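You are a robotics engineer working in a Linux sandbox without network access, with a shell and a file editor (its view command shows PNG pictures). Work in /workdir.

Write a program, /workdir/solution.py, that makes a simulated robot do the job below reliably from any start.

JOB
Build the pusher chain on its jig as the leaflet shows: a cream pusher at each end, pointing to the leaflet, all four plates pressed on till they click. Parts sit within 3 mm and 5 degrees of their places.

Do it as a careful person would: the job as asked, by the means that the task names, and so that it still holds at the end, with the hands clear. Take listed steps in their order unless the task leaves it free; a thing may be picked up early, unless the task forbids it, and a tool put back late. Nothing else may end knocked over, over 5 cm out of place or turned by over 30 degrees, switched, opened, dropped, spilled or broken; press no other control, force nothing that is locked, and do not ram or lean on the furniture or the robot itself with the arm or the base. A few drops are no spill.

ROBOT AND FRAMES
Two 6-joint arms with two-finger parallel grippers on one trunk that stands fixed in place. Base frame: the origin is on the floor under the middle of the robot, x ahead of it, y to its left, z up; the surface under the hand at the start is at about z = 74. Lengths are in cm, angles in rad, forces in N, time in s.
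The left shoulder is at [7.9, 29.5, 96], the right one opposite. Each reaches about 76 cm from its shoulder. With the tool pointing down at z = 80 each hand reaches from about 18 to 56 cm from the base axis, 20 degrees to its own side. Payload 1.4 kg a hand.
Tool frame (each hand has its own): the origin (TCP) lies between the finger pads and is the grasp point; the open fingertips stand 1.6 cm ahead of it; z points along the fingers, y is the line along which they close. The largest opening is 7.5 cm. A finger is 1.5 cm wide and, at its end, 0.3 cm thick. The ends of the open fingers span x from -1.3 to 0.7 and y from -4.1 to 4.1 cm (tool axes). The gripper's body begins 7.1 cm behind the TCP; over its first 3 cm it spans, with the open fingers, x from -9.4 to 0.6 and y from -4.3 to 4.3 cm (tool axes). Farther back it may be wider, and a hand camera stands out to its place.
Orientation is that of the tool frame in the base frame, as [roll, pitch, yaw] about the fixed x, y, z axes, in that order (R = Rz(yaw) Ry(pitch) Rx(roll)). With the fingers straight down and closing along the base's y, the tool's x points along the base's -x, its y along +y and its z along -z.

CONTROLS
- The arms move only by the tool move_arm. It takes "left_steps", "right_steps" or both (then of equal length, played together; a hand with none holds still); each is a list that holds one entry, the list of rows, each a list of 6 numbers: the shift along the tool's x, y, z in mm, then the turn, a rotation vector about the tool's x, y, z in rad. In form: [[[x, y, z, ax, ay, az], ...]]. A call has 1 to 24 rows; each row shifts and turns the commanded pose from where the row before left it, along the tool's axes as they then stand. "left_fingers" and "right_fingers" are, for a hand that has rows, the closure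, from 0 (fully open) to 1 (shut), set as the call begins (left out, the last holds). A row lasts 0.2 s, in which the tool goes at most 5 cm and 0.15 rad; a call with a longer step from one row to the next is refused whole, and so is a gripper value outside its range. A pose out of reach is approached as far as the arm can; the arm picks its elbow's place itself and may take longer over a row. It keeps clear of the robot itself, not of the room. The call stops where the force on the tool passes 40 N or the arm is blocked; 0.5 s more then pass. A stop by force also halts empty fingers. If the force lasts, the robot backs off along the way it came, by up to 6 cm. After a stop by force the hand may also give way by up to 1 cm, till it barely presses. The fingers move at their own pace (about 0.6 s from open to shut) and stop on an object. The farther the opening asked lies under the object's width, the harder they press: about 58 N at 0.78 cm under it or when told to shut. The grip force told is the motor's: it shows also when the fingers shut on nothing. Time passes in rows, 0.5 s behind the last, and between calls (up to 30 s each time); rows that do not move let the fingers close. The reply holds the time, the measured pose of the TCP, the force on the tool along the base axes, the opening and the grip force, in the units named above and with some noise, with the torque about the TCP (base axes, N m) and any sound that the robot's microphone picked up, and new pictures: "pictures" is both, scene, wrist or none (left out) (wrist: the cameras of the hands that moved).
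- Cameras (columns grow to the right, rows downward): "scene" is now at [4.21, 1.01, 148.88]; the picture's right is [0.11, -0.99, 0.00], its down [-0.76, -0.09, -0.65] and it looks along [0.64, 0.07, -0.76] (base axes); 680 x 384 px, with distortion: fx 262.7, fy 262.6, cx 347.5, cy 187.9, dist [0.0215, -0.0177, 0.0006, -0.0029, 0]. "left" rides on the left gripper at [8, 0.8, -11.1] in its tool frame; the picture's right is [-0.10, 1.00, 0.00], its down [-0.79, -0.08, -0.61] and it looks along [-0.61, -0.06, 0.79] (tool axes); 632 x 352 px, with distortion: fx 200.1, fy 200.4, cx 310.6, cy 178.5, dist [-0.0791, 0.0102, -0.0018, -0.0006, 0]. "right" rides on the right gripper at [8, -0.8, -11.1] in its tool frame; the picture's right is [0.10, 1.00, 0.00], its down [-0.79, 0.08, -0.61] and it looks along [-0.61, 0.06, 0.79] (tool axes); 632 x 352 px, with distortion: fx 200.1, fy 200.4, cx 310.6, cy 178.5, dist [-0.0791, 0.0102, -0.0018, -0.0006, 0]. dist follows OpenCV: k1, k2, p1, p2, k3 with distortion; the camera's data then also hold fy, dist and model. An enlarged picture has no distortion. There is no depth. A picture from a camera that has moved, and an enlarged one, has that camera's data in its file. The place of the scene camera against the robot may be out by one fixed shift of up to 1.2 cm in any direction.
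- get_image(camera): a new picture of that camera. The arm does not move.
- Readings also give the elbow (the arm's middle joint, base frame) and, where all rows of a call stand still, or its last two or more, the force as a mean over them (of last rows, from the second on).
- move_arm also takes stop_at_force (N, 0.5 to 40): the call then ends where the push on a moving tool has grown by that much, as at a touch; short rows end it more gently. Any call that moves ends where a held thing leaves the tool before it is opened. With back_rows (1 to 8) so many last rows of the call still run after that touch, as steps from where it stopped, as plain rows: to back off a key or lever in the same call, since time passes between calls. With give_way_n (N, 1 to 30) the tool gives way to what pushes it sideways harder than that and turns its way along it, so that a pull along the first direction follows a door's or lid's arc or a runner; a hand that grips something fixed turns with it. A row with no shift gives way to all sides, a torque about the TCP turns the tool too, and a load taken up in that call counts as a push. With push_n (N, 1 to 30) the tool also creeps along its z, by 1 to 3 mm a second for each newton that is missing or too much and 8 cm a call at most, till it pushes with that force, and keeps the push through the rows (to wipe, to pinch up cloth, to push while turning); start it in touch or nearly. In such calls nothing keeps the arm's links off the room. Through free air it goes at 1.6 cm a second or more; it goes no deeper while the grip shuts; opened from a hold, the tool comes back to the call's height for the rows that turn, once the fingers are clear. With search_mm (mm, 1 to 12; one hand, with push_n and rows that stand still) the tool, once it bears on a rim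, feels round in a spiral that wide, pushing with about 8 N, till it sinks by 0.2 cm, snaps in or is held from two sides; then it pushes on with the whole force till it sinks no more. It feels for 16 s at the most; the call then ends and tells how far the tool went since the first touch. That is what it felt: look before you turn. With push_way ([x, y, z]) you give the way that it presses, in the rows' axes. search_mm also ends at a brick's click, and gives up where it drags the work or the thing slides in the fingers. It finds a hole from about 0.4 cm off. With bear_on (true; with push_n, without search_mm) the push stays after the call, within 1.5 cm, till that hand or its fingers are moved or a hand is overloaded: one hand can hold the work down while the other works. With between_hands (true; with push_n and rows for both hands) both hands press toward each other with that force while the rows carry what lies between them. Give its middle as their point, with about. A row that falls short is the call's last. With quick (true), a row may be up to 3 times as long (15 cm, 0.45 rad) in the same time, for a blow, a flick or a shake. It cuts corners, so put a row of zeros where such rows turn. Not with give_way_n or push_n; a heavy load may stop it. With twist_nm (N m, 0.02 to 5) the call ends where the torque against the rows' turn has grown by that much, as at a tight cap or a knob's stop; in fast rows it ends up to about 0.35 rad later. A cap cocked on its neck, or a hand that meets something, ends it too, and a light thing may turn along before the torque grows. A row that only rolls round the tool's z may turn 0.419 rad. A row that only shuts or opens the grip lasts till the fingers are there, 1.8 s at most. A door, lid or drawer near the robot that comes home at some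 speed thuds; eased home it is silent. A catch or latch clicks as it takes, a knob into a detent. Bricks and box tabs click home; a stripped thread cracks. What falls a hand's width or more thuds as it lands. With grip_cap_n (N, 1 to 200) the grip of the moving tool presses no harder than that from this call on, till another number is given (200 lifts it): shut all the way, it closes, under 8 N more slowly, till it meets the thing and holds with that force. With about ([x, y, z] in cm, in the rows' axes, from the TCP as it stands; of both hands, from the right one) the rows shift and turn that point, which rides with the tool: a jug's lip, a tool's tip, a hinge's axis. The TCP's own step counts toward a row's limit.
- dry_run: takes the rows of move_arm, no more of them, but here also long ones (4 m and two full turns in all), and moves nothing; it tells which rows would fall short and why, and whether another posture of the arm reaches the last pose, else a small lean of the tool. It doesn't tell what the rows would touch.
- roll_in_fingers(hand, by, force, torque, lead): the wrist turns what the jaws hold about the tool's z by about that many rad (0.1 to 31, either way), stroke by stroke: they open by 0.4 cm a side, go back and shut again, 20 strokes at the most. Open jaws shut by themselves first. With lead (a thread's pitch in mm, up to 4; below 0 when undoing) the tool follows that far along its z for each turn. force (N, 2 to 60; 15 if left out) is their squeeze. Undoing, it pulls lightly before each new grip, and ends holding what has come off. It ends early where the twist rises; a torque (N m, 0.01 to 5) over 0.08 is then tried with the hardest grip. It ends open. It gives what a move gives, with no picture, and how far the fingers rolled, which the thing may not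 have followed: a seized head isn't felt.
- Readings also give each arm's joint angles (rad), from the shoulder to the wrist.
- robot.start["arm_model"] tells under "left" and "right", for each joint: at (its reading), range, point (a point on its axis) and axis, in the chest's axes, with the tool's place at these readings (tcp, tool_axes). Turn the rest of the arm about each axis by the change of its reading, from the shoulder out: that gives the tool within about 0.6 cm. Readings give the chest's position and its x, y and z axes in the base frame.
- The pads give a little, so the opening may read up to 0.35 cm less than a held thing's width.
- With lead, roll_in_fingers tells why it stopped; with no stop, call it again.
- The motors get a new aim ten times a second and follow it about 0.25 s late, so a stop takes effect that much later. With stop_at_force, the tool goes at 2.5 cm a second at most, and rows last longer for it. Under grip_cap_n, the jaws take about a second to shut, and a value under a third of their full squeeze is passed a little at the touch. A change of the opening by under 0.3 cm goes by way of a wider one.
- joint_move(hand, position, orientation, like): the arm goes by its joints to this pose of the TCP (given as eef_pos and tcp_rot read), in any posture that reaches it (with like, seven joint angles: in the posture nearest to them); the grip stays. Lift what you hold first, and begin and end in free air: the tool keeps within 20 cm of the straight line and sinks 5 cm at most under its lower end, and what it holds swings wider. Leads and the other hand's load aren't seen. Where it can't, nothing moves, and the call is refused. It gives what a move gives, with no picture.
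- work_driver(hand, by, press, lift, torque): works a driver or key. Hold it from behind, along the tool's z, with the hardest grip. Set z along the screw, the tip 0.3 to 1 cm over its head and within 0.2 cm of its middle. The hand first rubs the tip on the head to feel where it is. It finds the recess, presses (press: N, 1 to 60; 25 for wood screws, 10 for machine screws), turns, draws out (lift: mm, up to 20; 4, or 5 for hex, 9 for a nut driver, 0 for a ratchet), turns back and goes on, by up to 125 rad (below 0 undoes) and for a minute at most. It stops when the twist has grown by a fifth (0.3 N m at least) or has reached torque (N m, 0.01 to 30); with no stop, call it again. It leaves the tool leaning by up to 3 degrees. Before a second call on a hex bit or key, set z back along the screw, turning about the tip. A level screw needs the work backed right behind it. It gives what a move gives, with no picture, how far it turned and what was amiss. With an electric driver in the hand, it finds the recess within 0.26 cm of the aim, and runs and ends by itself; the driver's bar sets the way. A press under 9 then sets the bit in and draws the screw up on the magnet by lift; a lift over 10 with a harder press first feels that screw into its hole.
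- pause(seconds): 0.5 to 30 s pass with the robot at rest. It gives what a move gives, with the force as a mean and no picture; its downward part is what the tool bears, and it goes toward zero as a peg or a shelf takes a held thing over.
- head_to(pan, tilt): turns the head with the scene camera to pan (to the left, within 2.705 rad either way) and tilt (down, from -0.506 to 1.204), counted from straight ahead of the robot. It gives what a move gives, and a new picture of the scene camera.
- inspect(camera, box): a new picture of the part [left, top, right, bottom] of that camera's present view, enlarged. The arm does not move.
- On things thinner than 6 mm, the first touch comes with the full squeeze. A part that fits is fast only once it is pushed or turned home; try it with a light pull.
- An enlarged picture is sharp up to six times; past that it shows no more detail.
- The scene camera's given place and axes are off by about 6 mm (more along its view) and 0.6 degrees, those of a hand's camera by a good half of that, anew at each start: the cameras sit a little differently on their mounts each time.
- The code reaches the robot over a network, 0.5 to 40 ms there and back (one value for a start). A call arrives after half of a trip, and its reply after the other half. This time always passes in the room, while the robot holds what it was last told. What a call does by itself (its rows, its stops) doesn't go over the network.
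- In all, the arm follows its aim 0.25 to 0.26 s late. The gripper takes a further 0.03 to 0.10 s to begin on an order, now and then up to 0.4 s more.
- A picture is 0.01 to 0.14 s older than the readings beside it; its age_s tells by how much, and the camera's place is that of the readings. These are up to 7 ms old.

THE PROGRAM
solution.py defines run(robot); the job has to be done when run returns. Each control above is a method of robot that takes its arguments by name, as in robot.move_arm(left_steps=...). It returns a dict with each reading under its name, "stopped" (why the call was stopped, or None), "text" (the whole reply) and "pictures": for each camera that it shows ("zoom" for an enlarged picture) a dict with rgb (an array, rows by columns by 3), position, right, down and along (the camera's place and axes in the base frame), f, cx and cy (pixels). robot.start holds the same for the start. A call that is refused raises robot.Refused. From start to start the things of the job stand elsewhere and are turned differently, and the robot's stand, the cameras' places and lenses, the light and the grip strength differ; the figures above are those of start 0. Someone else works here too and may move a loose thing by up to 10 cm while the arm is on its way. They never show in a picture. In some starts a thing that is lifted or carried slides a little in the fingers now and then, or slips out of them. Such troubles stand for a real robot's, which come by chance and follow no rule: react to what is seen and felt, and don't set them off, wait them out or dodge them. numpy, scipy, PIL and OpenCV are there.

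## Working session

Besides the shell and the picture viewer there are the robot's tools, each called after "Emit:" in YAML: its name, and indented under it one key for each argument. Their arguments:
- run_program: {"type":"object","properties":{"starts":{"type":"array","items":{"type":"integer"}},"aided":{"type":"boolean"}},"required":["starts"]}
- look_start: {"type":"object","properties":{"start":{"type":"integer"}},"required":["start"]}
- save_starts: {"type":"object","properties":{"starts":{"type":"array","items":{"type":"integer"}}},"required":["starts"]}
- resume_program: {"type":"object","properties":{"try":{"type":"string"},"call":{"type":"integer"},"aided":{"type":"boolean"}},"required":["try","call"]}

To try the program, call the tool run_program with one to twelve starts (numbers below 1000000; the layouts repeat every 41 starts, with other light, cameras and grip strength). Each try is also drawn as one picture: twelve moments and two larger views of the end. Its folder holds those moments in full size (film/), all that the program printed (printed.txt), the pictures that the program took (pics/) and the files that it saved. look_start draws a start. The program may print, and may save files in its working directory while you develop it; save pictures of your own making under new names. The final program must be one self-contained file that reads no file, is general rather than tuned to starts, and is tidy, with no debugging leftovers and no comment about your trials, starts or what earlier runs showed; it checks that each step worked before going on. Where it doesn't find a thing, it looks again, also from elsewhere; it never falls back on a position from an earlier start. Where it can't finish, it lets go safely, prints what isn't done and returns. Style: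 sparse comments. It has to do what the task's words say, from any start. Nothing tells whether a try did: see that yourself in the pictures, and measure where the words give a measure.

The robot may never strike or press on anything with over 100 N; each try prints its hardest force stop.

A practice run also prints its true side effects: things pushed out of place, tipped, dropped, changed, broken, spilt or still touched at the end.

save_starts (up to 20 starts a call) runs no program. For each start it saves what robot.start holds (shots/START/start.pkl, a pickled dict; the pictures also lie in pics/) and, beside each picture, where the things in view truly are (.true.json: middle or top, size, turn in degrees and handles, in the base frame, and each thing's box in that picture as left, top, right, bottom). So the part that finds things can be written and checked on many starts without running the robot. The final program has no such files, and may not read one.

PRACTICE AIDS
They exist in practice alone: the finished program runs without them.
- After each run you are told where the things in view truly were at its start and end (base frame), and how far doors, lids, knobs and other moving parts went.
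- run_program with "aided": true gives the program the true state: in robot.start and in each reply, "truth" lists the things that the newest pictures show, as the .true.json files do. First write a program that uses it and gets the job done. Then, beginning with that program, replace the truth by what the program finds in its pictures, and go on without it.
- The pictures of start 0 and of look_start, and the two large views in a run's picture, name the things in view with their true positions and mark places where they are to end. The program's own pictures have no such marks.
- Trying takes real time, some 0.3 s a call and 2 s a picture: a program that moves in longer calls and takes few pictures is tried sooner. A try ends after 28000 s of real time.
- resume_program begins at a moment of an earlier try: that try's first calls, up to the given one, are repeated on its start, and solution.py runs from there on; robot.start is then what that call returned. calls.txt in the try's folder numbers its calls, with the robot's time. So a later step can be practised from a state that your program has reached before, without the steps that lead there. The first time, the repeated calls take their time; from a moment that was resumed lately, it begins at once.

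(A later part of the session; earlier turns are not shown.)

```bash
cd /workdir && cat src/a_geom.py src/b_shapes.py src/c_gripper.py src/c_kin.py src/c_models.py
```

```text
"""Builds the pusher chain on its jig. Lengths are in cm, angles in rad."""
import contextlib
import copy
import functools
import itertools

import cv2
import numpy as np
from scipy.spatial import ConvexHull
from scipy.spatial.transform import Rotation

DEG = np.pi / 180
TABLE = 74.0
UP = np.array([0.0, 0.0, 1.0])
RNG = np.random.default_rng(0)


# ---------------------------------------------------------------- geometry

def rx(a):
    c, s = np.cos(a), np.sin(a)
    return np.array([[1, 0, 0], [0, c, -s], [0, s, c]])


def ry(a):
    c, s = np.cos(a), np.sin(a)
    return np.array([[c, 0, s], [0, 1, 0], [-s, 0, c]])


def rz(a):
    c, s = np.cos(a), np.sin(a)
    return np.array([[c, -s, 0], [s, c, 0], [0, 0, 1]])


def rot(vector):
    return cv2.Rodrigues(np.array(vector, float))[0]


def rotvec(R):
    return Rotation.from_matrix(R).as_rotvec()


def pose(p=(0, 0, 0), R=np.eye(3)):
    X = np.eye(4)
    X[:3, :3], X[:3, 3] = R, p
    return X


def inv(X):
    return pose(-X[:3, :3].T @ X[:3, 3], X[:3, :3].T)


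def apply(X, points):
    return np.asarray(points, float) @ X[:3, :3].T + X[:3, 3]


def unit(v):
    v = np.asarray(v, float)
    return v / np.maximum(np.linalg.norm(v, axis=-1, keepdims=True), 1e-9)


def shifted(X, d):
    return pose(X[:3, 3] + d, X[:3, :3])


def raised(X, height):
    return shifted(X, UP * height)


def moved(X, twist, pivot=None):
    """X shifted by twist[:3] and turned by twist[3:] about the pivot, in world axes."""
    pivot = X[:3, 3] if pivot is None else pivot
    R = rot(twist[3:])
    return pose(pivot + twist[:3] + R @ (X[:3, 3] - pivot), R @ X[:3, :3])


def twist_between(A, B, pivot=None):
    pivot = A[:3, 3] if pivot is None else pivot
    D = B @ inv(A)
    return np.r_[apply(D, pivot) - pivot, rotvec(D[:3, :3])]


def distance(A, B):
    return np.linalg.norm(A[:3, 3] - B[:3, 3])


def tilt_of(X):
    return np.arccos(np.clip(X[2, 2], -1, 1))


def yaw_of(X):
    return np.arctan2(X[1, 0], X[0, 0])


def spread(xy, z, tilt, yaw):
    return np.diag(np.square([xy, xy, z, tilt * DEG, tilt * DEG, yaw * DEG]))


# ---------------------------------------------------------------- shapes

# An edge is sought as a fall of this mix of red, green and blue from inside to outside.
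# ANY and FAINT edges may be of any colour, and FAINT ones may be missing.
ANY, FAINT, WARM, NEUTRAL, BRIGHT, BLUE, DARK = range(7)
CONTRAST = np.array([[0, 0, 0], [0, 0, 0], [1, 0, -1], [1, -1, 0], [.5, .6, .5], [0, -1, 1], [-.5, -.6, -.5]], np.float32)


def rect(x0, x1, y0, y1):
    return np.array([[x0, y0], [x1, y0], [x1, y1], [x0, y1]], float)


def circle(x, y, r, n=24):
    a = np.arange(n) * 2 * np.pi / n
    return np.c_[x + r * np.cos(a), y + r * np.sin(a)]


def stadium(half, r, n=12):
    a = np.linspace(-np.pi / 2, np.pi / 2, n + 1)
    end = np.c_[half + r * np.cos(a), r * np.sin(a)]
    return np.r_[end, -end]


def lift_to(outline, z):
    return np.c_[outline, np.full(len(outline), z)]


class Solid:
    """A convex body."""

    def __init__(self, points):
        self.points = np.array(points, float)
        self.planes = np.unique(ConvexHull(self.points).equations.round(6), axis=0)
        self.middle = (self.points.min(0) + self.points.max(0)) / 2
        self.radius = np.linalg.norm(self.points - self.middle, axis=1).max()

    def gap(self, points):
        """A lower bound of each point's distance, negative inside."""
        return (points @ self.planes[:, :3].T + self.planes[:, 3]).max(-1)

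    def hides(self, points, eye, grow):
        rays = eye - points
        along = np.clip(((self.middle - points) * rays).sum(1) / (rays * rays).sum(1), 0, 1)
        near = np.linalg.norm(points + along[:, None] * rays - self.middle, axis=1) < self.radius + 2 * abs(grow)
        hidden = np.zeros(len(points), bool)
        if near.any():
            start = points[near] @ self.planes[:, :3].T + self.planes[:, 3] - grow
            rate = rays[near] @ self.planes[:, :3].T
            rate[np.abs(rate) < 1e-9] = 1e-9
            t = -start / rate
            hidden[near] = np.where(rate < 0, t, 0).max(1).clip(0) < np.where(rate > 0, t, 1).min(1).clip(max=1)
        return hidden


def prism(outline, z0, z1):
    return Solid(np.r_[lift_to(outline, z0), lift_to(outline, z1)])


class Shape:
    """Convex bodies, with the edges that a camera can see of them."""

    def __init__(self, step):
        self.step, self.solids, self.rounds = step, [], []
        self.edges = np.zeros((0, 11))

    def body(self, outline, z0, z1):
        self.solids.append(prism(outline, z0, z1))

    def line(self, points, inward, contrast, rim=False, step=None):
        """Edge points along a polyline; a rim counts only where the body ends in the picture."""
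        points = np.array(points, float)
        run = np.r_[0, np.linalg.norm(np.diff(points, axis=0), axis=1).cumsum()]
        n = max(2, round(run[-1] / (step or self.step)))
        s = (np.arange(n) + 0.5) * run[-1] / n
        at = np.stack([np.interp(s, run, c) for c in points.T], 1)
        tangent = unit(np.diff(points, axis=0))[np.searchsorted(run, s) - 1]
        self.edges = np.r_[self.edges, np.c_[at, tangent, inward(tangent), np.full(n, contrast), np.full(n, rim)]]

    def loop(self, outline, z, contrast, hole=False, rim=False, step=None):
        closed = lift_to(np.r_[outline, outline[:1]], z)
        runs = [closed[i:i + 2] for i in range(4)] if len(outline) == 4 else [closed]
        for run in runs:
            if len(run) == 2:
                run = run + np.outer([1, -1], unit(run[1] - run[0])) * 0.12
            self.line(run, lambda t: np.cross(UP, t) * (-1 if hole else 1), contrast, rim, step)

    def foot(self, outline, z, contrast, step=None):
        closed = lift_to(np.r_[outline, outline[:1]], z)
        self.line(closed, lambda t: np.cross(UP, t) * 0.05 + UP, contrast, step=step)

    def round(self, x, y, r0, r1, z0, z1, contrast):
        self.rounds.append((x, y, r0, r1, z0, z1, contrast))

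    def add(self, other, X, thin=1):
        """Takes in another shape that stands upright at the pose X."""
        self.solids += [Solid(apply(X, solid.points)) for solid in other.solids]
        e, R = other.edges[::thin], X[:3, :3]
        self.edges = np.r_[self.edges, np.c_[apply(X, e[:, :3]), e[:, 3:6] @ R.T, e[:, 6:9] @ R.T, e[:, 9:]]]
        for x, y, r0, r1, z0, z1, contrast in other.rounds:
            self.round(*apply(X, (x, y, 0))[:2], r0, r1, z0 + X[2, 3], z1 + X[2, 3], contrast)

    def visible(self, eye):
        """Rows of point, tangent, inward direction and contrast, seen from the eye."""
        rows = [self.edges]
        for x, y, r0, r1, z0, z1, contrast in self.rounds:
            ahead = np.r_[eye[:2] - (x, y), 0]
            cosine = r0 / max(np.linalg.norm(ahead), r0)
            if cosine > 0.3:
                continue
            n = max(2, round((z1 - z0) / self.step))
            k = (np.arange(n)[:, None] + 0.5) / n
            for side in (1, -1):
                out = unit(ahead) * cosine + side * np.cross(UP, unit(ahead)) * np.sqrt(1 - cosine ** 2)
                a, b = (x, y, z0) + out * r0, (x, y, z1) + out * r1
                rows.append(np.c_[a + k * (b - a), np.tile(np.r_[unit(b - a), -out, contrast, 0], (n, 1))])
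        rows = np.concatenate(rows)
        rows = rows[(rows[:, 10] == 0) | (((eye - rows[:, :3]) * rows[:, 6:9]).sum(1) > 0)]
        return rows[~self.hides(rows[:, :3], eye, -0.012)]

    def hides(self, points, eye, grow):
        hidden = np.zeros(len(points), bool)
        for solid in self.solids:
            hidden |= solid.hides(points, eye, grow)
        return hidden

    def gap(self, points, within=2.0):
        least = np.full(len(points), within)
        for solid in self.solids:
            near = np.linalg.norm(points - solid.middle, axis=1) < solid.radius + within
            if near.any():
                least[near] = np.minimum(least[near], solid.gap(points[near]))
        return least


TIP = 1.6
TIP_FRONT, TIP_BACK = 0.69, -0.49


def finger_section(z, gap):
    """Inner and outer y and the back edge's x of a finger at z along the tool."""
    outer = np.interp(-z, [-TIP, 1.17, 6.0], [0.265, 0.75, 2.75])
    back = np.interp(-z, [-TIP, 2.0, 3.8, 4.5, 5.2], [TIP_BACK, -3.44, -5.75, -7.0, -9.4])
    return gap / 2 + 0.018 * (TIP - z), gap / 2 + outer, back


@functools.cache
def gripper(gap):
    """The gripper in its tool frame, with the finger edges that its own camera sees."""
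    shape = Shape(0.15)
    for s in (1, -1):
        def corner(z, outer, back):
            section = finger_section(z, gap)
            return np.array([section[2] if back else TIP_FRONT, s * section[outer], z])

        for ends in itertools.pairwise((TIP, -1.17, -4.0, -5.2, -7.5)):
            shape.solids.append(Solid([corner(*key) for key in itertools.product(ends, (0, 1), (0, 1))]))
        pad = np.array([0, -0.02 * s, 0])
        for a, b, inward in ((corner(1.2, 1, 0), corner(-0.75, 1, 0), (0, -s, 0)),
                             (corner(-1.55, 1, 0), corner(-3.6, 1, 0), (0, -s, 0)),
                             (corner(1.3, 0, 1) + pad, corner(-2, 0, 1), (0, s, 0)),
                             (corner(TIP, 0, 1) + (0.2, 0, 0), corner(TIP, 0, 0) - (0.25, 0, 0), (0, s, 0))):
            shape.line([a, b], lambda t: 0 * t + inward, DARK)
        end = [[TIP_FRONT, s * (gap / 2 + y), TIP] for y in (0.1, 0.16)]
        shape.line(end, lambda t: 0 * t + (-1, 0, -1), DARK, step=0.01)
    shape.solids.append(prism(rect(-9.4, 0.8, -4.4, 4.4), -15, -7.1))
    return shape


def own_fingers(gap):
    """The gripper's edges alone, so that no finger hides them."""
    shape = Shape(0.15)
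    shape.edges = gripper(gap).edges
    return shape




# ---------------------------------------------------------------- the arms' kinematics

SIDES = {"left": -1.0, "right": 1.0}
LOWEST = np.array([-2.5, -1.5, 0.43, -1.53, 0.1, -2.05])
HIGHEST = np.array([3.0, 2.05, 3.0, 1.53, 3.05, 2.05])
HAND = np.array([4.4, 0, 16.63])
DOWN = np.diag([-1.0, 1.0, -1.0])


def shoulder(side):
    return np.array([6.0, -30 * SIDES[side], 96.0])


def chain(side, q):
    """The tool's pose, and a point and the direction of each joint's axis."""
    s = SIDES[side]
    R, p, points, axes = np.eye(3), shoulder(side), [], []
    for offset, axis, turn, angle in (((0, 0, 0), (0, 0, s), rz, s * q[0]), ((2, 0, 0), (0, 1, 0), ry, q[1]),
                                      ((0, 0, 26.4), (0, 1, 0), ry, q[2]), ((-6, 0, 24.5), (0, 1, 0), ry, q[3]),
                                      ((0, 0, 7.4), (s, 0, 0), rx, s * (q[4] - np.pi / 2)),
                                      ((0, 0, 0), (0, 0, s), rz, s * q[5])):
        p = p + R @ offset
        points.append(p)
        axes.append(R @ axis)
        R = R @ turn(angle)
    return pose(p + R @ HAND, R), np.array(points), np.array(axes)


def forward(side, q):
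    return chain(side, q)[0]


def joints_for(side, X):
    """Joint angles for one pose or a stack of poses; a pose too far away gives a negative elbow."""
    s, R = SIDES[side], X[..., :3, :3]
    wrist = X[..., :3, 3] - R @ HAND - shoulder(side)
    yaw = np.arctan2(wrist[..., 1], wrist[..., 0])
    ahead = np.cos(yaw)[..., None] * R[..., 0, :] + np.sin(yaw)[..., None] * R[..., 1, :]
    aside = np.cos(yaw)[..., None] * R[..., 1, :] - np.sin(yaw)[..., None] * R[..., 0, :]
    pitch = np.arctan2(ahead[..., 2], R[..., 2, 2]) % (2 * np.pi)
    out = np.hypot(wrist[..., 0], wrist[..., 1]) - 2 - 7.4 * np.sin(pitch)
    high = wrist[..., 2] - 7.4 * np.cos(pitch)
    upper, lower, crank = 26.4, np.hypot(24.5, 6), np.arctan2(6, 24.5)
    cosine = (out ** 2 + high ** 2 - upper ** 2 - lower ** 2) / (2 * upper * lower)
    bend = np.arccos(np.clip(cosine, -1, 1))
    lean = np.arctan2(out, high) - np.arctan2(lower * np.sin(bend), upper + lower * np.cos(bend))
    return np.stack([s * yaw, lean, bend + crank - np.sqrt(2 * np.maximum(cosine - 1, 0)), pitch - lean - bend - crank,
                     np.pi / 2 - s * np.arcsin(np.clip(aside[..., 2], -1, 1)),
                     s * np.arctan2(aside[..., 0], aside[..., 1])], -1)


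def leeway(q):
    return np.minimum(q - LOWEST, HIGHEST - q).min(-1)


def tool(yaw, pitch=0.0, roll=0.0):
    """Fingers down; at yaw 0 the camera is on the robot's side, and a negative pitch points them outward."""
    return rz(yaw) @ rx(roll) @ DOWN @ ry(pitch)


def mount(side):
    k = -SIDES[side]
    axes = [[-0.0972 * k, -0.788, -0.608], [0.995, -0.0775 * k, -0.0585 * k], [0, -0.611, 0.792]]
    return pose([8.04, 0.82 * k, -11.1], Rotation.from_matrix(axes).as_matrix())


# ---------------------------------------------------------------- the jig and the parts
# Jig frame: origin on the table amid the four pockets, x toward the fixed pin, y toward the leaflet.
# Part frame: origin amid the underside, x along the link, a pusher's bar along y.

PITCH, HALF, PLATE, RADIUS = 3.6, 1.8, 0.3, 0.9
POCKETS = (-10.8, -3.6, 3.6, 10.8)
FIXED_PIN = 16.2
FLOOR, FRAME = 1.2, 1.455
SHOULDER, PIN_TOP, INNER_TOP, BAR_TOP = 2.15, 2.81, 1.79, 1.28
BASE, RACK = (-16.249, 19.846, -4.182, 6.645), (-14.229, 17.828, -18.542, -9.064)
RIBS = (-12.5, -8.7, -4.5, -0.7, 3.5, 7.3, 11.4, 15.3)


def add_pin(shape, x, z=0.0, edges=True):
    shape.body(circle(x, 0, 0.39, 12), z + PLATE, z + SHOULDER)
    shape.body(circle(x, 0, 0.248, 10), z + SHOULDER, z + 2.52)
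    if edges:
        shape.round(x, 0, 0.39, 0.39, z + 0.4, z + SHOULDER - 0.05, ANY)
        shape.round(x, 0, 0.248, 0.248, z + SHOULDER + 0.03, z + 2.42, ANY)
        shape.round(x, 0, 0.248, 0.133, z + 2.42, z + PIN_TOP, ANY)
        shape.loop(circle(x, 0, 0.39), z + SHOULDER, ANY, step=0.12)
        shape.loop(circle(x, 0, 0.133), z + PIN_TOP, ANY, step=0.09)
        shape.loop(circle(x, 0, 0.393), z + PLATE, ANY, step=0.12)


def fixture_shape():
    shape = Shape(0.3)
    shape.body(rect(*BASE), 0, FLOOR)
    shape.loop(rect(*BASE), FLOOR, NEUTRAL, rim=True, step=1.0)
    shape.body(rect(-13.2, 16.8, 4.8, 5.8), FLOOR, 3.6)
    walls = [-14.258, *(x + s * 2.743 for x in POCKETS for s in (-1, 1)), 17.85]
    for a, b in zip(walls[::2], walls[1::2]):
        shape.body(rect(a, b, -0.931, 0.931), FLOOR, FRAME)
    shape.body(rect(walls[0], walls[-1], 0.931, 1.743), FLOOR, FRAME)
    shape.body(rect(walls[0], walls[-1], -1.743, -0.931), FLOOR, FRAME)
    shape.loop(rect(walls[0], walls[-1], -1.743, 1.743), FRAME, WARM, rim=True)
    for x in POCKETS:
        shape.loop(rect(x - 2.743, x + 2.743, -0.931, 0.931), FRAME, WARM, hole=True, rim=True, step=0.15)
    add_pin(shape, FIXED_PIN, FLOOR, edges=False)
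    shape.loop(rect(-3.779, 7.374, -3.775, -2.21), 1.236, BRIGHT)
    for x, y in itertools.product((-15.275, 18.876), (-3.192, 5.713)):
        shape.loop(circle(x, y, 0.55), 1.261, BRIGHT, step=0.2)
    shape.body(rect(*RACK), 0, 0.557)
    shape.loop(rect(*RACK), 0.557, WARM, rim=True, step=0.6)
    shape.foot(rect(*RACK), 0, WARM)
    for x in (-13.084, 16.651):
        shape.loop(circle(x, -10.233, 0.55), 0.618, ANY, step=0.3)
    for x in RIBS:
        shape.body(rect(x, x + 0.8, -17.65, -14.15), 0.557, 1.6)
    for x in (-3.6, 4.4):
        shape.body(rect(x, x + 2.75, -10.65, -9.9), 0.557, 1.9)
    return shape


def plate_shape(holes=True):
    shape = Shape(0.15)
    shape.body(stadium(HALF, RADIUS, 6), 0, PLATE)
    shape.loop(stadium(HALF, RADIUS), PLATE, ANY)
    shape.foot(stadium(HALF, RADIUS), 0, FAINT, step=0.25)
    for x in (-HALF, HALF) if holes else ():
        shape.loop(circle(x, 0, 0.25), PLATE, ANY, hole=True, step=0.1)
    return shape


def pin_link_shape():
    shape = plate_shape(holes=False)
    for x in (-HALF, HALF):
        add_pin(shape, x)
    return shape


def inner_link_shape():
    shape = Shape(0.15)
    shape.body(stadium(HALF, RADIUS, 6), 0, PLATE)
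    shape.body(stadium(HALF, RADIUS, 6), INNER_TOP - PLATE, INNER_TOP)
    shape.loop(stadium(HALF, RADIUS), INNER_TOP, ANY)
    shape.foot(stadium(HALF, RADIUS), 0, BLUE)
    for x in (-HALF, HALF):
        shape.loop(circle(x, 0, 0.405), INNER_TOP, BRIGHT, hole=True, step=0.1)
        shape.body(circle(x, 0, 0.86, 12), PLATE, INNER_TOP - PLATE)
        shape.round(x, 0, 0.86, 0.86, 0.35, INNER_TOP - 0.35, BLUE)
    return shape


def pusher_shape():
    shape = plate_shape()
    shape.body(rect(-0.6, 0.6, -0.7, 6.51), PLATE, BAR_TOP)
    shape.body(rect(-0.7, 0.7, 0.5, 2.9), 0, PLATE)
    shape.loop(rect(-0.6, 0.6, -0.7, 6.51), BAR_TOP, BRIGHT, step=0.2)
    for y in (0.097, 2.209):
        shape.loop(circle(0, y, 0.3), BAR_TOP, ANY, step=0.12)
    return shape


FIXTURE = fixture_shape()
PIN, INNER, PLAIN, PUSHER = "pin link", "inner link", "plain plate", "pusher plate"
SHAPES = {PIN: pin_link_shape(), INNER: inner_link_shape(), PLAIN: plate_shape(), PUSHER: pusher_shape()}
```

```bash
cd /workdir && cat src/d_fit.py src/e_detect.py src/f_model.py src/g_terrain.py
```

```text
# ---------------------------------------------------------------- fitting shapes to pictures

class View:
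    """A picture with its camera's pose X; blockers are (shape, pose) pairs that ride with the camera."""

    def __init__(self, picture, X=None):
        self.rgb = picture["rgb"]
        self.image = cv2.GaussianBlur(self.rgb.astype(np.float32), (0, 0), 0.7)
        self.size = np.array(self.rgb.shape[1::-1])
        self.focal = np.array([picture["f"], picture.get("fy", picture["f"])])
        self.centre = np.array([picture["cx"], picture["cy"]]) - 0.5
        self.dist = np.array(picture.get("dist", np.zeros(5)), float)
        axes = Rotation.from_matrix(np.c_[picture["right"], picture["down"], picture["along"]]).as_matrix()
        self.told = pose(picture["position"], axes)
        self.X = self.told if X is None else X
        self.blockers = []

    def project(self, points):
        c = apply(inv(self.X), np.atleast_2d(points))
        x, y = (c[:, :2] / np.maximum(c[:, 2:], 1e-3)).T
        k1, k2, p1, p2, k3 = self.dist
        r2 = np.minimum(x * x + y * y, 6.0)
        radial = 1 + r2 * (k1 + r2 * (k2 + r2 * k3))
        u = x * radial + 2 * p1 * x * y + p2 * (r2 + 2 * x * x)
        v = y * radial + 2 * p2 * x * y + p1 * (r2 + 2 * y * y)
        return np.c_[u, v] * self.focal + self.centre

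    def on_plane(self, pixels, z):
        K = np.array([[self.focal[0], 0, self.centre[0]], [0, self.focal[1], self.centre[1]], [0, 0, 1]])
        flat = cv2.undistortPoints(np.array(pixels, float).reshape(-1, 1, 2), K, self.dist).reshape(-1, 2)
        rays = np.c_[flat, np.ones(len(flat))] @ self.X[:3, :3].T
        return self.X[:3, 3] + rays * (z - self.X[2, 3]) / np.minimum(rays[:, 2:], -0.05)

    def scale(self, point):
        return self.focal[0] / max(apply(inv(self.X), point)[2], 1.0)

    def shows(self, points, others=(), border=3):
        uv = self.project(points)
        seen = ((uv > border) & (uv < self.size - 1 - border)).all(1)
        for shape, X in [*others, *((s, self.X @ B) for s, B in self.blockers)]:
            back = inv(X)
            seen[seen] = ~shape.hides(apply(back, points[seen]), apply(back, self.X[:3, 3]), 0.05)
        return seen

    def sample(self, uv):
        uv = uv.astype(np.float32)
        return cv2.remap(self.image, uv[..., 0], uv[..., 1], cv2.INTER_LINEAR, borderMode=cv2.BORDER_REPLICATE)


class Probe:
    """Edge strength across a shape's projected edges, and how each edge moves with the shape's pose."""

    def __init__(self, view, shape, X, pivot, reach, others):
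        rows = shape.visible(apply(inv(X), view.X[:3, 3]))
        self.total = len(rows)
        self.rows = rows = rows[view.shows(apply(X, rows[:, :3]), others)]
        self.reach, self.count = reach, len(rows)
        self.points = points = apply(X, rows[:, :3])
        if not self.count:
            return
        self.uv = uv = view.project(points)
        slope = np.stack([view.project(points + d * 1e-3) - uv for d in np.eye(3)], 2) / 1e-3
        tangent = unit(np.einsum("nij,nj->ni", slope, rows[:, 3:6] @ X[:3, :3].T))
        inward = np.einsum("nij,nj->ni", slope, rows[:, 6:9] @ X[:3, :3].T)
        normal = tangent[:, ::-1] * (1, -1)
        self.normal = normal = normal * np.where((normal * inward).sum(1) > 0, -1, 1)[:, None]
        shift = np.einsum("ni,nij->nj", normal, slope)
        self.J = np.c_[shift, np.cross(points - pivot, shift)]
        grid = uv[:, None] + np.arange(-reach - 1, reach + 2)[None, :, None] * normal[:, None]
        before, after = view.sample(grid - tangent[:, None]), view.sample(grid + tangent[:, None])
        colour = (before + after + view.sample(grid)) / 3
        fall = colour[:, :-2] - colour[:, 2:]
        mix = CONTRAST[rows[:, 9].astype(int)]
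        free = (rows[:, 9] <= FAINT)[:, None]
        across = np.where(free, np.linalg.norm(fall, axis=2), np.einsum("nsc,nc->ns", fall, mix).clip(0))
        lengthwise = np.linalg.norm(after - before, axis=2)[:, 1:-1]
        self.rise = across / np.sqrt(colour[:, 1:-1].mean(2) / 100 + 0.15)
        self.strength = self.rise ** 2 / (self.rise ** 2 + 10.0 ** 2)
        self.strength *= across ** 2 / (across ** 2 + 2 * lengthwise ** 2 + 1e-3)

    def peaks(self, most=4):
        """Offsets in pixels and strengths of the best edges across each point."""
        left, mid, right = self.rise[:, :-2], self.rise[:, 1:-1], self.rise[:, 2:]
        worth = np.where((mid >= left) & (mid > right), self.strength[:, 1:-1] * (1 + mid / 300), 0)
        offset = np.arange(1 - self.reach, self.reach) + 0.5 * (left - right) / np.minimum(left - 2 * mid + right, -1e-6)
        best = np.argsort(-worth, axis=1)[:, :most]
        return np.take_along_axis(offset, best, 1), np.take_along_axis(worth, best, 1).clip(max=1)


class Fit:
    """A pose, with the share of its edges that is in view; score tells how well those match, ends how well the crosswise ones do."""

    def __init__(self, X, score=0.0, ends=0.0, count=0, info=np.zeros((6, 6)), share=0.0):
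        self.X, self.score, self.ends, self.count, self.info, self.share = X, score, ends, count, info, share


def search(probes, mean, cov):
    """The twist that lays most edge points on edges, by ever narrower random sampling."""
    prior, centre, width = np.linalg.inv(cov), mean, cov
    for blur in (3.0, 2.0, 1.5, 1.0, 0.7):
        tries = np.r_[[centre], RNG.multivariate_normal(centre, width, 500, method="eigh")]
        worth = -0.01 * np.einsum("ki,ij,kj->k", tries - mean, prior, tries - mean) / 6
        for p in probes:
            keep = slice(None, None, 1 + p.count // 200)
            sigma = blur * max(1, p.reach / 16)
            table = cv2.GaussianBlur(p.strength[keep].astype(np.float32), (0, 1), sigma, sigmaY=0.01) * np.sqrt(sigma)
            at = np.rint(tries @ p.J[keep].T).astype(int) + p.reach
            inside = (at >= 0) & (at <= 2 * p.reach)
            worth += (table[np.arange(len(table)), at.clip(0, 2 * p.reach)] * inside).mean(1) / len(probes)
        elite = tries[np.argsort(-worth)[:25]]
        centre, width = elite[0], np.cov(elite.T) + cov * 2e-3
    return centre


def settle(probes, mean, cov, start, widths):
    """Robust least squares on the nearest edges; the last unknowns are each picture's edge bloom."""
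    n = len(probes)
    J = np.concatenate([np.c_[p.J, np.tile(np.eye(n)[i], (p.count, 1))] for i, p in enumerate(probes)])
    offset, worth = (np.concatenate(a) for a in zip(*(p.peaks() for p in probes)))
    prior = np.eye(6 + n) / 0.3 ** 2
    prior[:6, :6] = np.linalg.inv(cov)
    mean, x = np.r_[mean, np.zeros(n)], np.r_[start, np.zeros(n)]
    for width in widths:
        miss = offset - (J @ x)[:, None]
        pull = worth ** 2 * np.exp(-0.5 * (miss / width) ** 2)
        total = pull.sum(1) + 1e-9
        weight = total / (total + 0.15) / max(1.2, width) ** 2
        data = J.T @ (J * weight[:, None])
        x = x + np.linalg.solve(data + prior, J.T @ (weight * (pull * miss).sum(1) / total) + prior @ (mean - x))
    support = (worth * np.exp(-0.5 * ((offset - (J @ x)[:, None]) / 0.9) ** 2)).max(1)
    bloom = data[6:, 6:] + prior[6:, 6:]
    return x[:6], data[:6, :6] - data[:6, 6:] @ np.linalg.solve(bloom, data[6:, :6]), support


def fit(shape, X, views, cov, others=(), pivot=None, rounds=2, reach=1.0):
    """The pose near X (within cov, about the pivot) at which the shape matches the views."""
    pivot = X[:3, 3] if pivot is None else pivot
    now, width = X, cov * reach ** 2
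    for turn in range(rounds + 2):
        wide = turn < rounds
        here = apply(now @ inv(X), pivot)
        extent = np.linalg.norm(apply(now, shape.edges[:, :3]) - here, axis=1).mean()
        slack = np.sqrt(np.diag(width)[:3].max() + np.diag(width)[3:].max() * extent ** 2)
        probes = [Probe(v, shape, now, here, int(np.clip(2.2 * slack * v.scale(here), 5, 48)) if wide else 5, others)
                  for v in views]
        total = sum(p.total for p in probes)
        probes = [p for p in probes if p.count >= 8]
        if not probes:
            return Fit(X)
        mean = twist_between(now, X, here)
        if wide:
            guess = search(probes, np.zeros(6), width)
            step, info, support = settle(probes, mean, cov, guess, (2.5, 2, 1.5, 1.5))
            width = width * 0.15
        else:
            step, info, support = settle(probes, mean, cov, np.zeros(6), (1.5, 1, 0.8, 0.6, 0.6, 0.6))
        now = moved(now, step, here)
    rows = np.concatenate([p.rows for p in probes])
    due, crosswise = np.where(rows[:, 9] == FAINT, support, 1), np.abs(rows[:, 3]) < 0.75
    ends = (support[crosswise].sum() + 1) / (due[crosswise].sum() + 1)
    return Fit(now, support.sum() / (due.sum() + 1e-9), ends, len(support), info, len(support) / total)


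def best_fit(tries, good, *args, worth=lambda found: found.score, **options):
    """The best of several fits, which seek near and far by turns, or the first good one."""
    best = fit(*args, **options, reach=0.3)
    for reach in itertools.islice(itertools.cycle((1.0, 0.6, 1.3)), tries):
        if worth(best) < good:
            best = max(best, fit(*args, **options, reach=reach), key=worth)
    return best


# ---------------------------------------------------------------- finding things

BINS = 12
LEVEL = [(0, 0)]
LEANS = {PIN: LEVEL, INNER: LEVEL,
         PLAIN: LEVEL + [(r, 0) for r in (-50, -38, -22, 22, 38, 50)] + [(0, p) for p in (-35, -18, 18, 35)],
         PUSHER: LEVEL + [(-20, 0), (20, 0), (0, -20), (0, 20)]}
COUNT = {PUSHER: 2, INNER: 4, PIN: 4, PLAIN: 2}


def direction_maps(view, box, z, cell):
    """For each direction, how clearly an edge crosses each cell of the box on the plane at z."""
    x, y = np.meshgrid(np.arange(box[0], box[1], cell / 2), np.arange(box[2], box[3], cell / 2), indexing="ij")
    uv = view.project(np.c_[x.ravel(), y.ravel(), np.full(x.size, z)]).reshape(*x.shape, 2)
    plan = view.sample(uv)
    dx, dy = cv2.Sobel(plan, -1, 0, 1) / 4, cv2.Sobel(plan, -1, 1, 0) / 4
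    along, cross = (dx * dx - dy * dy).sum(2), 2 * (dx * dy).sum(2)
    power = np.hypot(along, cross) / (plan.mean(2) / 100 + 0.15)
    strength = power / (power + 16.0 ** 2) * ((uv > 2) & (uv < view.size - 3)).all(2)
    angle = np.arctan2(cross, along) / 2
    maps = []
    for k in range(BINS):
        layer = cv2.dilate((strength * np.cos(angle - k * np.pi / BINS) ** 8).astype(np.float32), np.ones((3, 3)))
        maps.append(cv2.GaussianBlur(layer, (0, 0), 1.0)[::2, ::2])
    return np.array(maps)


def sweep(view, maps, box, z, cell, shape, stances, most):
    """The best (score, pose) pairs of sliding the shape, in each stance, over the direction maps."""
    middle = np.array([box[0] + box[1], box[2] + box[3], 2 * z]) / 2
    eye, pad = view.X[:3, 3] - middle, int(1.3 * np.abs(shape.edges[:, :3]).max() / cell) + 25
    rows, columns = maps.shape[1:]
    padded = np.pad(maps, ((0, 0), (pad, pad), (pad, pad)))
    best, which = np.zeros((rows, columns), np.float32), np.zeros((rows, columns), int)
    for i, X in enumerate(stances):
        if unit(eye) @ X[:3, 2] < 0.22:
            continue
        edges = shape.visible(apply(inv(X), eye))
        edges = edges[edges[:, 9] != FAINT][::1 + len(edges) // 80]
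        ends = [apply(X, edges[:, :3] + edges[:, 3:6] * d) for d in (0, 0.01)]
        a, b = (p[:, :2] + (p[:, :2] - eye[:2]) * p[:, 2:] / (eye[2] - p[:, 2:]) for p in ends)
        bins = np.rint((np.arctan2(*(b - a).T[::-1]) / np.pi + 0.5) * BINS).astype(int) % BINS
        total = np.zeros_like(best)
        for k, (r, c) in zip(bins, (np.rint(a / cell).astype(int) + pad).clip(0, 2 * pad)):
            total += padded[k, r:r + rows, c:c + columns]
        total /= len(bins)
        which[total > best] = i
        best = np.maximum(best, total)
    peaks = np.argwhere(best == cv2.dilate(best, np.ones((7, 7))))
    peaks = peaks[np.argsort(-best[tuple(peaks.T)])[:most]]
    return [(best[r, c], shifted(stances[which[r, c]], (box[0] + r * cell, box[2] + c * cell, z))) for r, c in peaks]


def stances_of(kind):
    turns = np.arange(0, 360 if kind == PUSHER else 180, 9) * DEG
    return [pose(R=rz(yaw) @ ry(pitch * DEG) @ rx(roll * DEG)) for yaw in turns for roll, pitch in LEANS[kind]]


# ---------------------------------------------------------------- where a hand truly is

BACKLASH = np.array([0.14, 0.026, 0, 0, 0.058, 0.043]) * DEG
VIEW_NOISE = spread(0.09, 0.1, 0.17, 0.08)


class Calibration:
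    """Joint offsets, sag, base shift and camera mount of one arm, learnt from pictures of known things."""

    def __init__(self, side):
        self.side, self.mount = side, mount(side)
        offsets = [(0, 0.2), (-0.12, 0.15), (1.0, 0.65), (0.33, 2.3), (0, 1.15), (0, 2.3)]
        sags = [(0.24, 0.09), (-0.58, 0.06), (1.26, 0.45), (1.0, 0.25)]
        angles = offsets + sags + [(0, 0.15), (-0.9, 0.3), (0, 0.45), (0, 0.21), (0, 0.18), (0, 0.2)]
        lengths = [(0, 1.25), (0, 0.55), (-0.08, 0.12), (0, 0.14), (0, 0.25), (0, 0.5)]
        self.values, sigma = np.r_[np.array(angles) * DEG, lengths].T
        self.cov = np.diag(sigma ** 2)

    def base(self, values):
        return moved(np.eye(4), np.r_[values[16:19], values[10:13]], shoulder(self.side))

    def hand(self, q, play=0.0, values=None):
        values = self.values if values is None else values
        X, points, axes = chain(self.side, q)
        weight = points[[4, 4, 4, 4]] + np.outer([0, 0, 1, 1], X[:3, 3] - points[4]) * 0.4
        lever = (np.cross(UP, weight - points[1:5]) * axes[1:5]).sum(1) / 10
        return self.base(values) @ forward(self.side, q + values[:6] + np.r_[0, values[6:10] * lever, 0] - BACKLASH * play)

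    def lens(self, values=None):
        values = self.values if values is None else values
        return self.mount @ pose(values[19:22], rot(values[13:16]))

    def joints(self, X):
        wanted = joints_for(self.side, inv(self.base(self.values)) @ X)
        q = wanted - self.values[:6]
        for _ in range(2):
            q = q + wanted - joints_for(self.side, inv(self.base(self.values)) @ self.hand(q))
        return q

    def rough_joints(self, poses):
        return joints_for(self.side, inv(self.base(self.values)) @ poses) - self.values[:6]

    def slopes(self, camera, pivot):
        """How the camera's pose, a function of the values, moves about the pivot with each of them."""
        now = camera(self.values)
        return np.array([twist_between(now, camera(self.values + d), pivot) for d in np.eye(22) * 1e-4]).T / 1e-4

    def learn(self, shape, X, view, camera, pivot, noise, least, others=()):
        A = self.slopes(camera, pivot)
        cov = A @ self.cov @ A.T * 2 + noise
        found = best_fit(4, least + 0.2, shape, X, [view], cov, others, pivot, rounds=3)
        miss = twist_between(X, found.X, pivot)
        print("learn", self.side, round(found.score, 2), found.count, miss, miss @ np.linalg.solve(cov, miss))  #DBG
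        if found.score < least or found.count < 40 or miss @ np.linalg.solve(cov, miss) > 40:
            return False
        soften = np.linalg.inv(np.eye(6) + found.info @ noise)
        self.cov = np.linalg.inv(np.linalg.inv(self.cov) + A.T @ soften @ found.info @ A)
        self.values = self.values - self.cov @ A.T @ soften @ (found.info + np.linalg.inv(cov)) @ miss
        return True


# ---------------------------------------------------------------- heights over the table

CELL, CORNER, CELLS = 0.1, np.array([5.0, -70.0]), np.array([850, 1400])
TRUNK = prism(rect(0, 16.3, -43.5, 43.5), 0, 86.5)


class Terrain:
    """The height of the highest thing over each cell of the table."""

    def __init__(self, heights, things=()):
        self.heights, self.grown = heights.copy(), {}
        for shape, X in things:
            for solid in shape.solids:
                self.stamp(solid, X)

    def stamp(self, solid, X):
        corners = apply(X, solid.points)[:, :2]
        low, high = self.cells(corners.min(0)), self.cells(corners.max(0)) + 1
        x, y = np.meshgrid(*(CORNER[i] + np.arange(low[i], high[i]) * CELL for i in (0, 1)), indexing="ij")
        planes = solid.planes @ inv(X)
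        lean = np.where(np.abs(planes[:, 2]) < 1e-6, 1e-6, planes[:, 2])
        z = -(x[..., None] * planes[:, 0] + y[..., None] * planes[:, 1] + planes[:, 3]) / lean
        top, bottom = z[..., lean > 0].min(2), z[..., lean < 0].max(2)
        patch = self.heights[low[0]:high[0], low[1]:high[1]]
        patch[top >= bottom] = np.maximum(patch, top)[top >= bottom]

    @staticmethod
    def cells(points):
        return np.rint((points[..., :2] - CORNER) / CELL).astype(int).clip(0, CELLS - 1)

    def under(self, points, grow=0.0):
        """The highest height within grow of each point; the lowest for a negative grow."""
        if grow not in self.grown:
            size = 2 * round(abs(grow) / CELL) + 1
            kernel = cv2.getStructuringElement(cv2.MORPH_ELLIPSE if size < 22 else cv2.MORPH_RECT, (size, size))
            self.grown[grow] = (cv2.dilate if grow > 0 else cv2.erode)(self.heights, kernel)
        at = self.cells(points)
        return self.grown[grow][at[..., 0], at[..., 1]]

    def depth(self, poses, points, grow):
        """How far the points, riding on each of the poses, reach into the terrain."""
        world = points @ poses[..., :3, :3].swapaxes(-1, -2) + poses[..., None, :3, 3]
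        return (self.under(world, grow) - world[..., 2]).max(-1)


@functools.cache
def finger_points(gap):
    points = []
    for z in np.r_[np.arange(TIP, -3.9, -0.3), np.arange(-4.05, -5.3, -0.19), -6.2]:
        inner, outer, back = finger_section(z, gap)
        across = np.linspace(back, TIP_FRONT, int((TIP_FRONT - back) / 0.5) + 2 if z > -3 else 2)
        points += [(x, outer, z) for x in across] + [(x, inner, z) for x in (across if z == TIP else across[[0, -1]])]
        points += [(back, y, z) for y in np.linspace(inner, outer, int((outer - inner) / 0.55) + 2)[1:-1]]
    return np.r_[points, np.multiply(points, (1, -1, 1))]


BULK = np.array([*itertools.product(np.linspace(-9.4, 0.8, 7), np.linspace(-4.4, 4.4, 7), [-7.1]),
                 *((x, y, z) for x, z in ((9, -10.4), (7.1, -11.8), (10.45, -12.3), (8.55, -13.7)) for y in (-2.3, 0, 2.3)),
                 *itertools.product((-9.4, -4.4, 1.0, 4.0), (-5.0, 0, 5.0), (-11.0, -16.0, -22.0))])


@functools.cache
def surface_points(kind):
    """Points along the edges of a part's bodies."""
    points = []
    for solid in SHAPES[kind].solids:
        for ring in np.split(solid.points, 2):
            closed = np.r_[ring, ring[:1]]
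            run = np.r_[0, np.linalg.norm(np.diff(closed, axis=0), axis=1).cumsum()]
            points.append(np.stack([np.interp(np.arange(0, run[-1], 0.45), run, c) for c in closed.T], 1))
    return np.concatenate(points)
```

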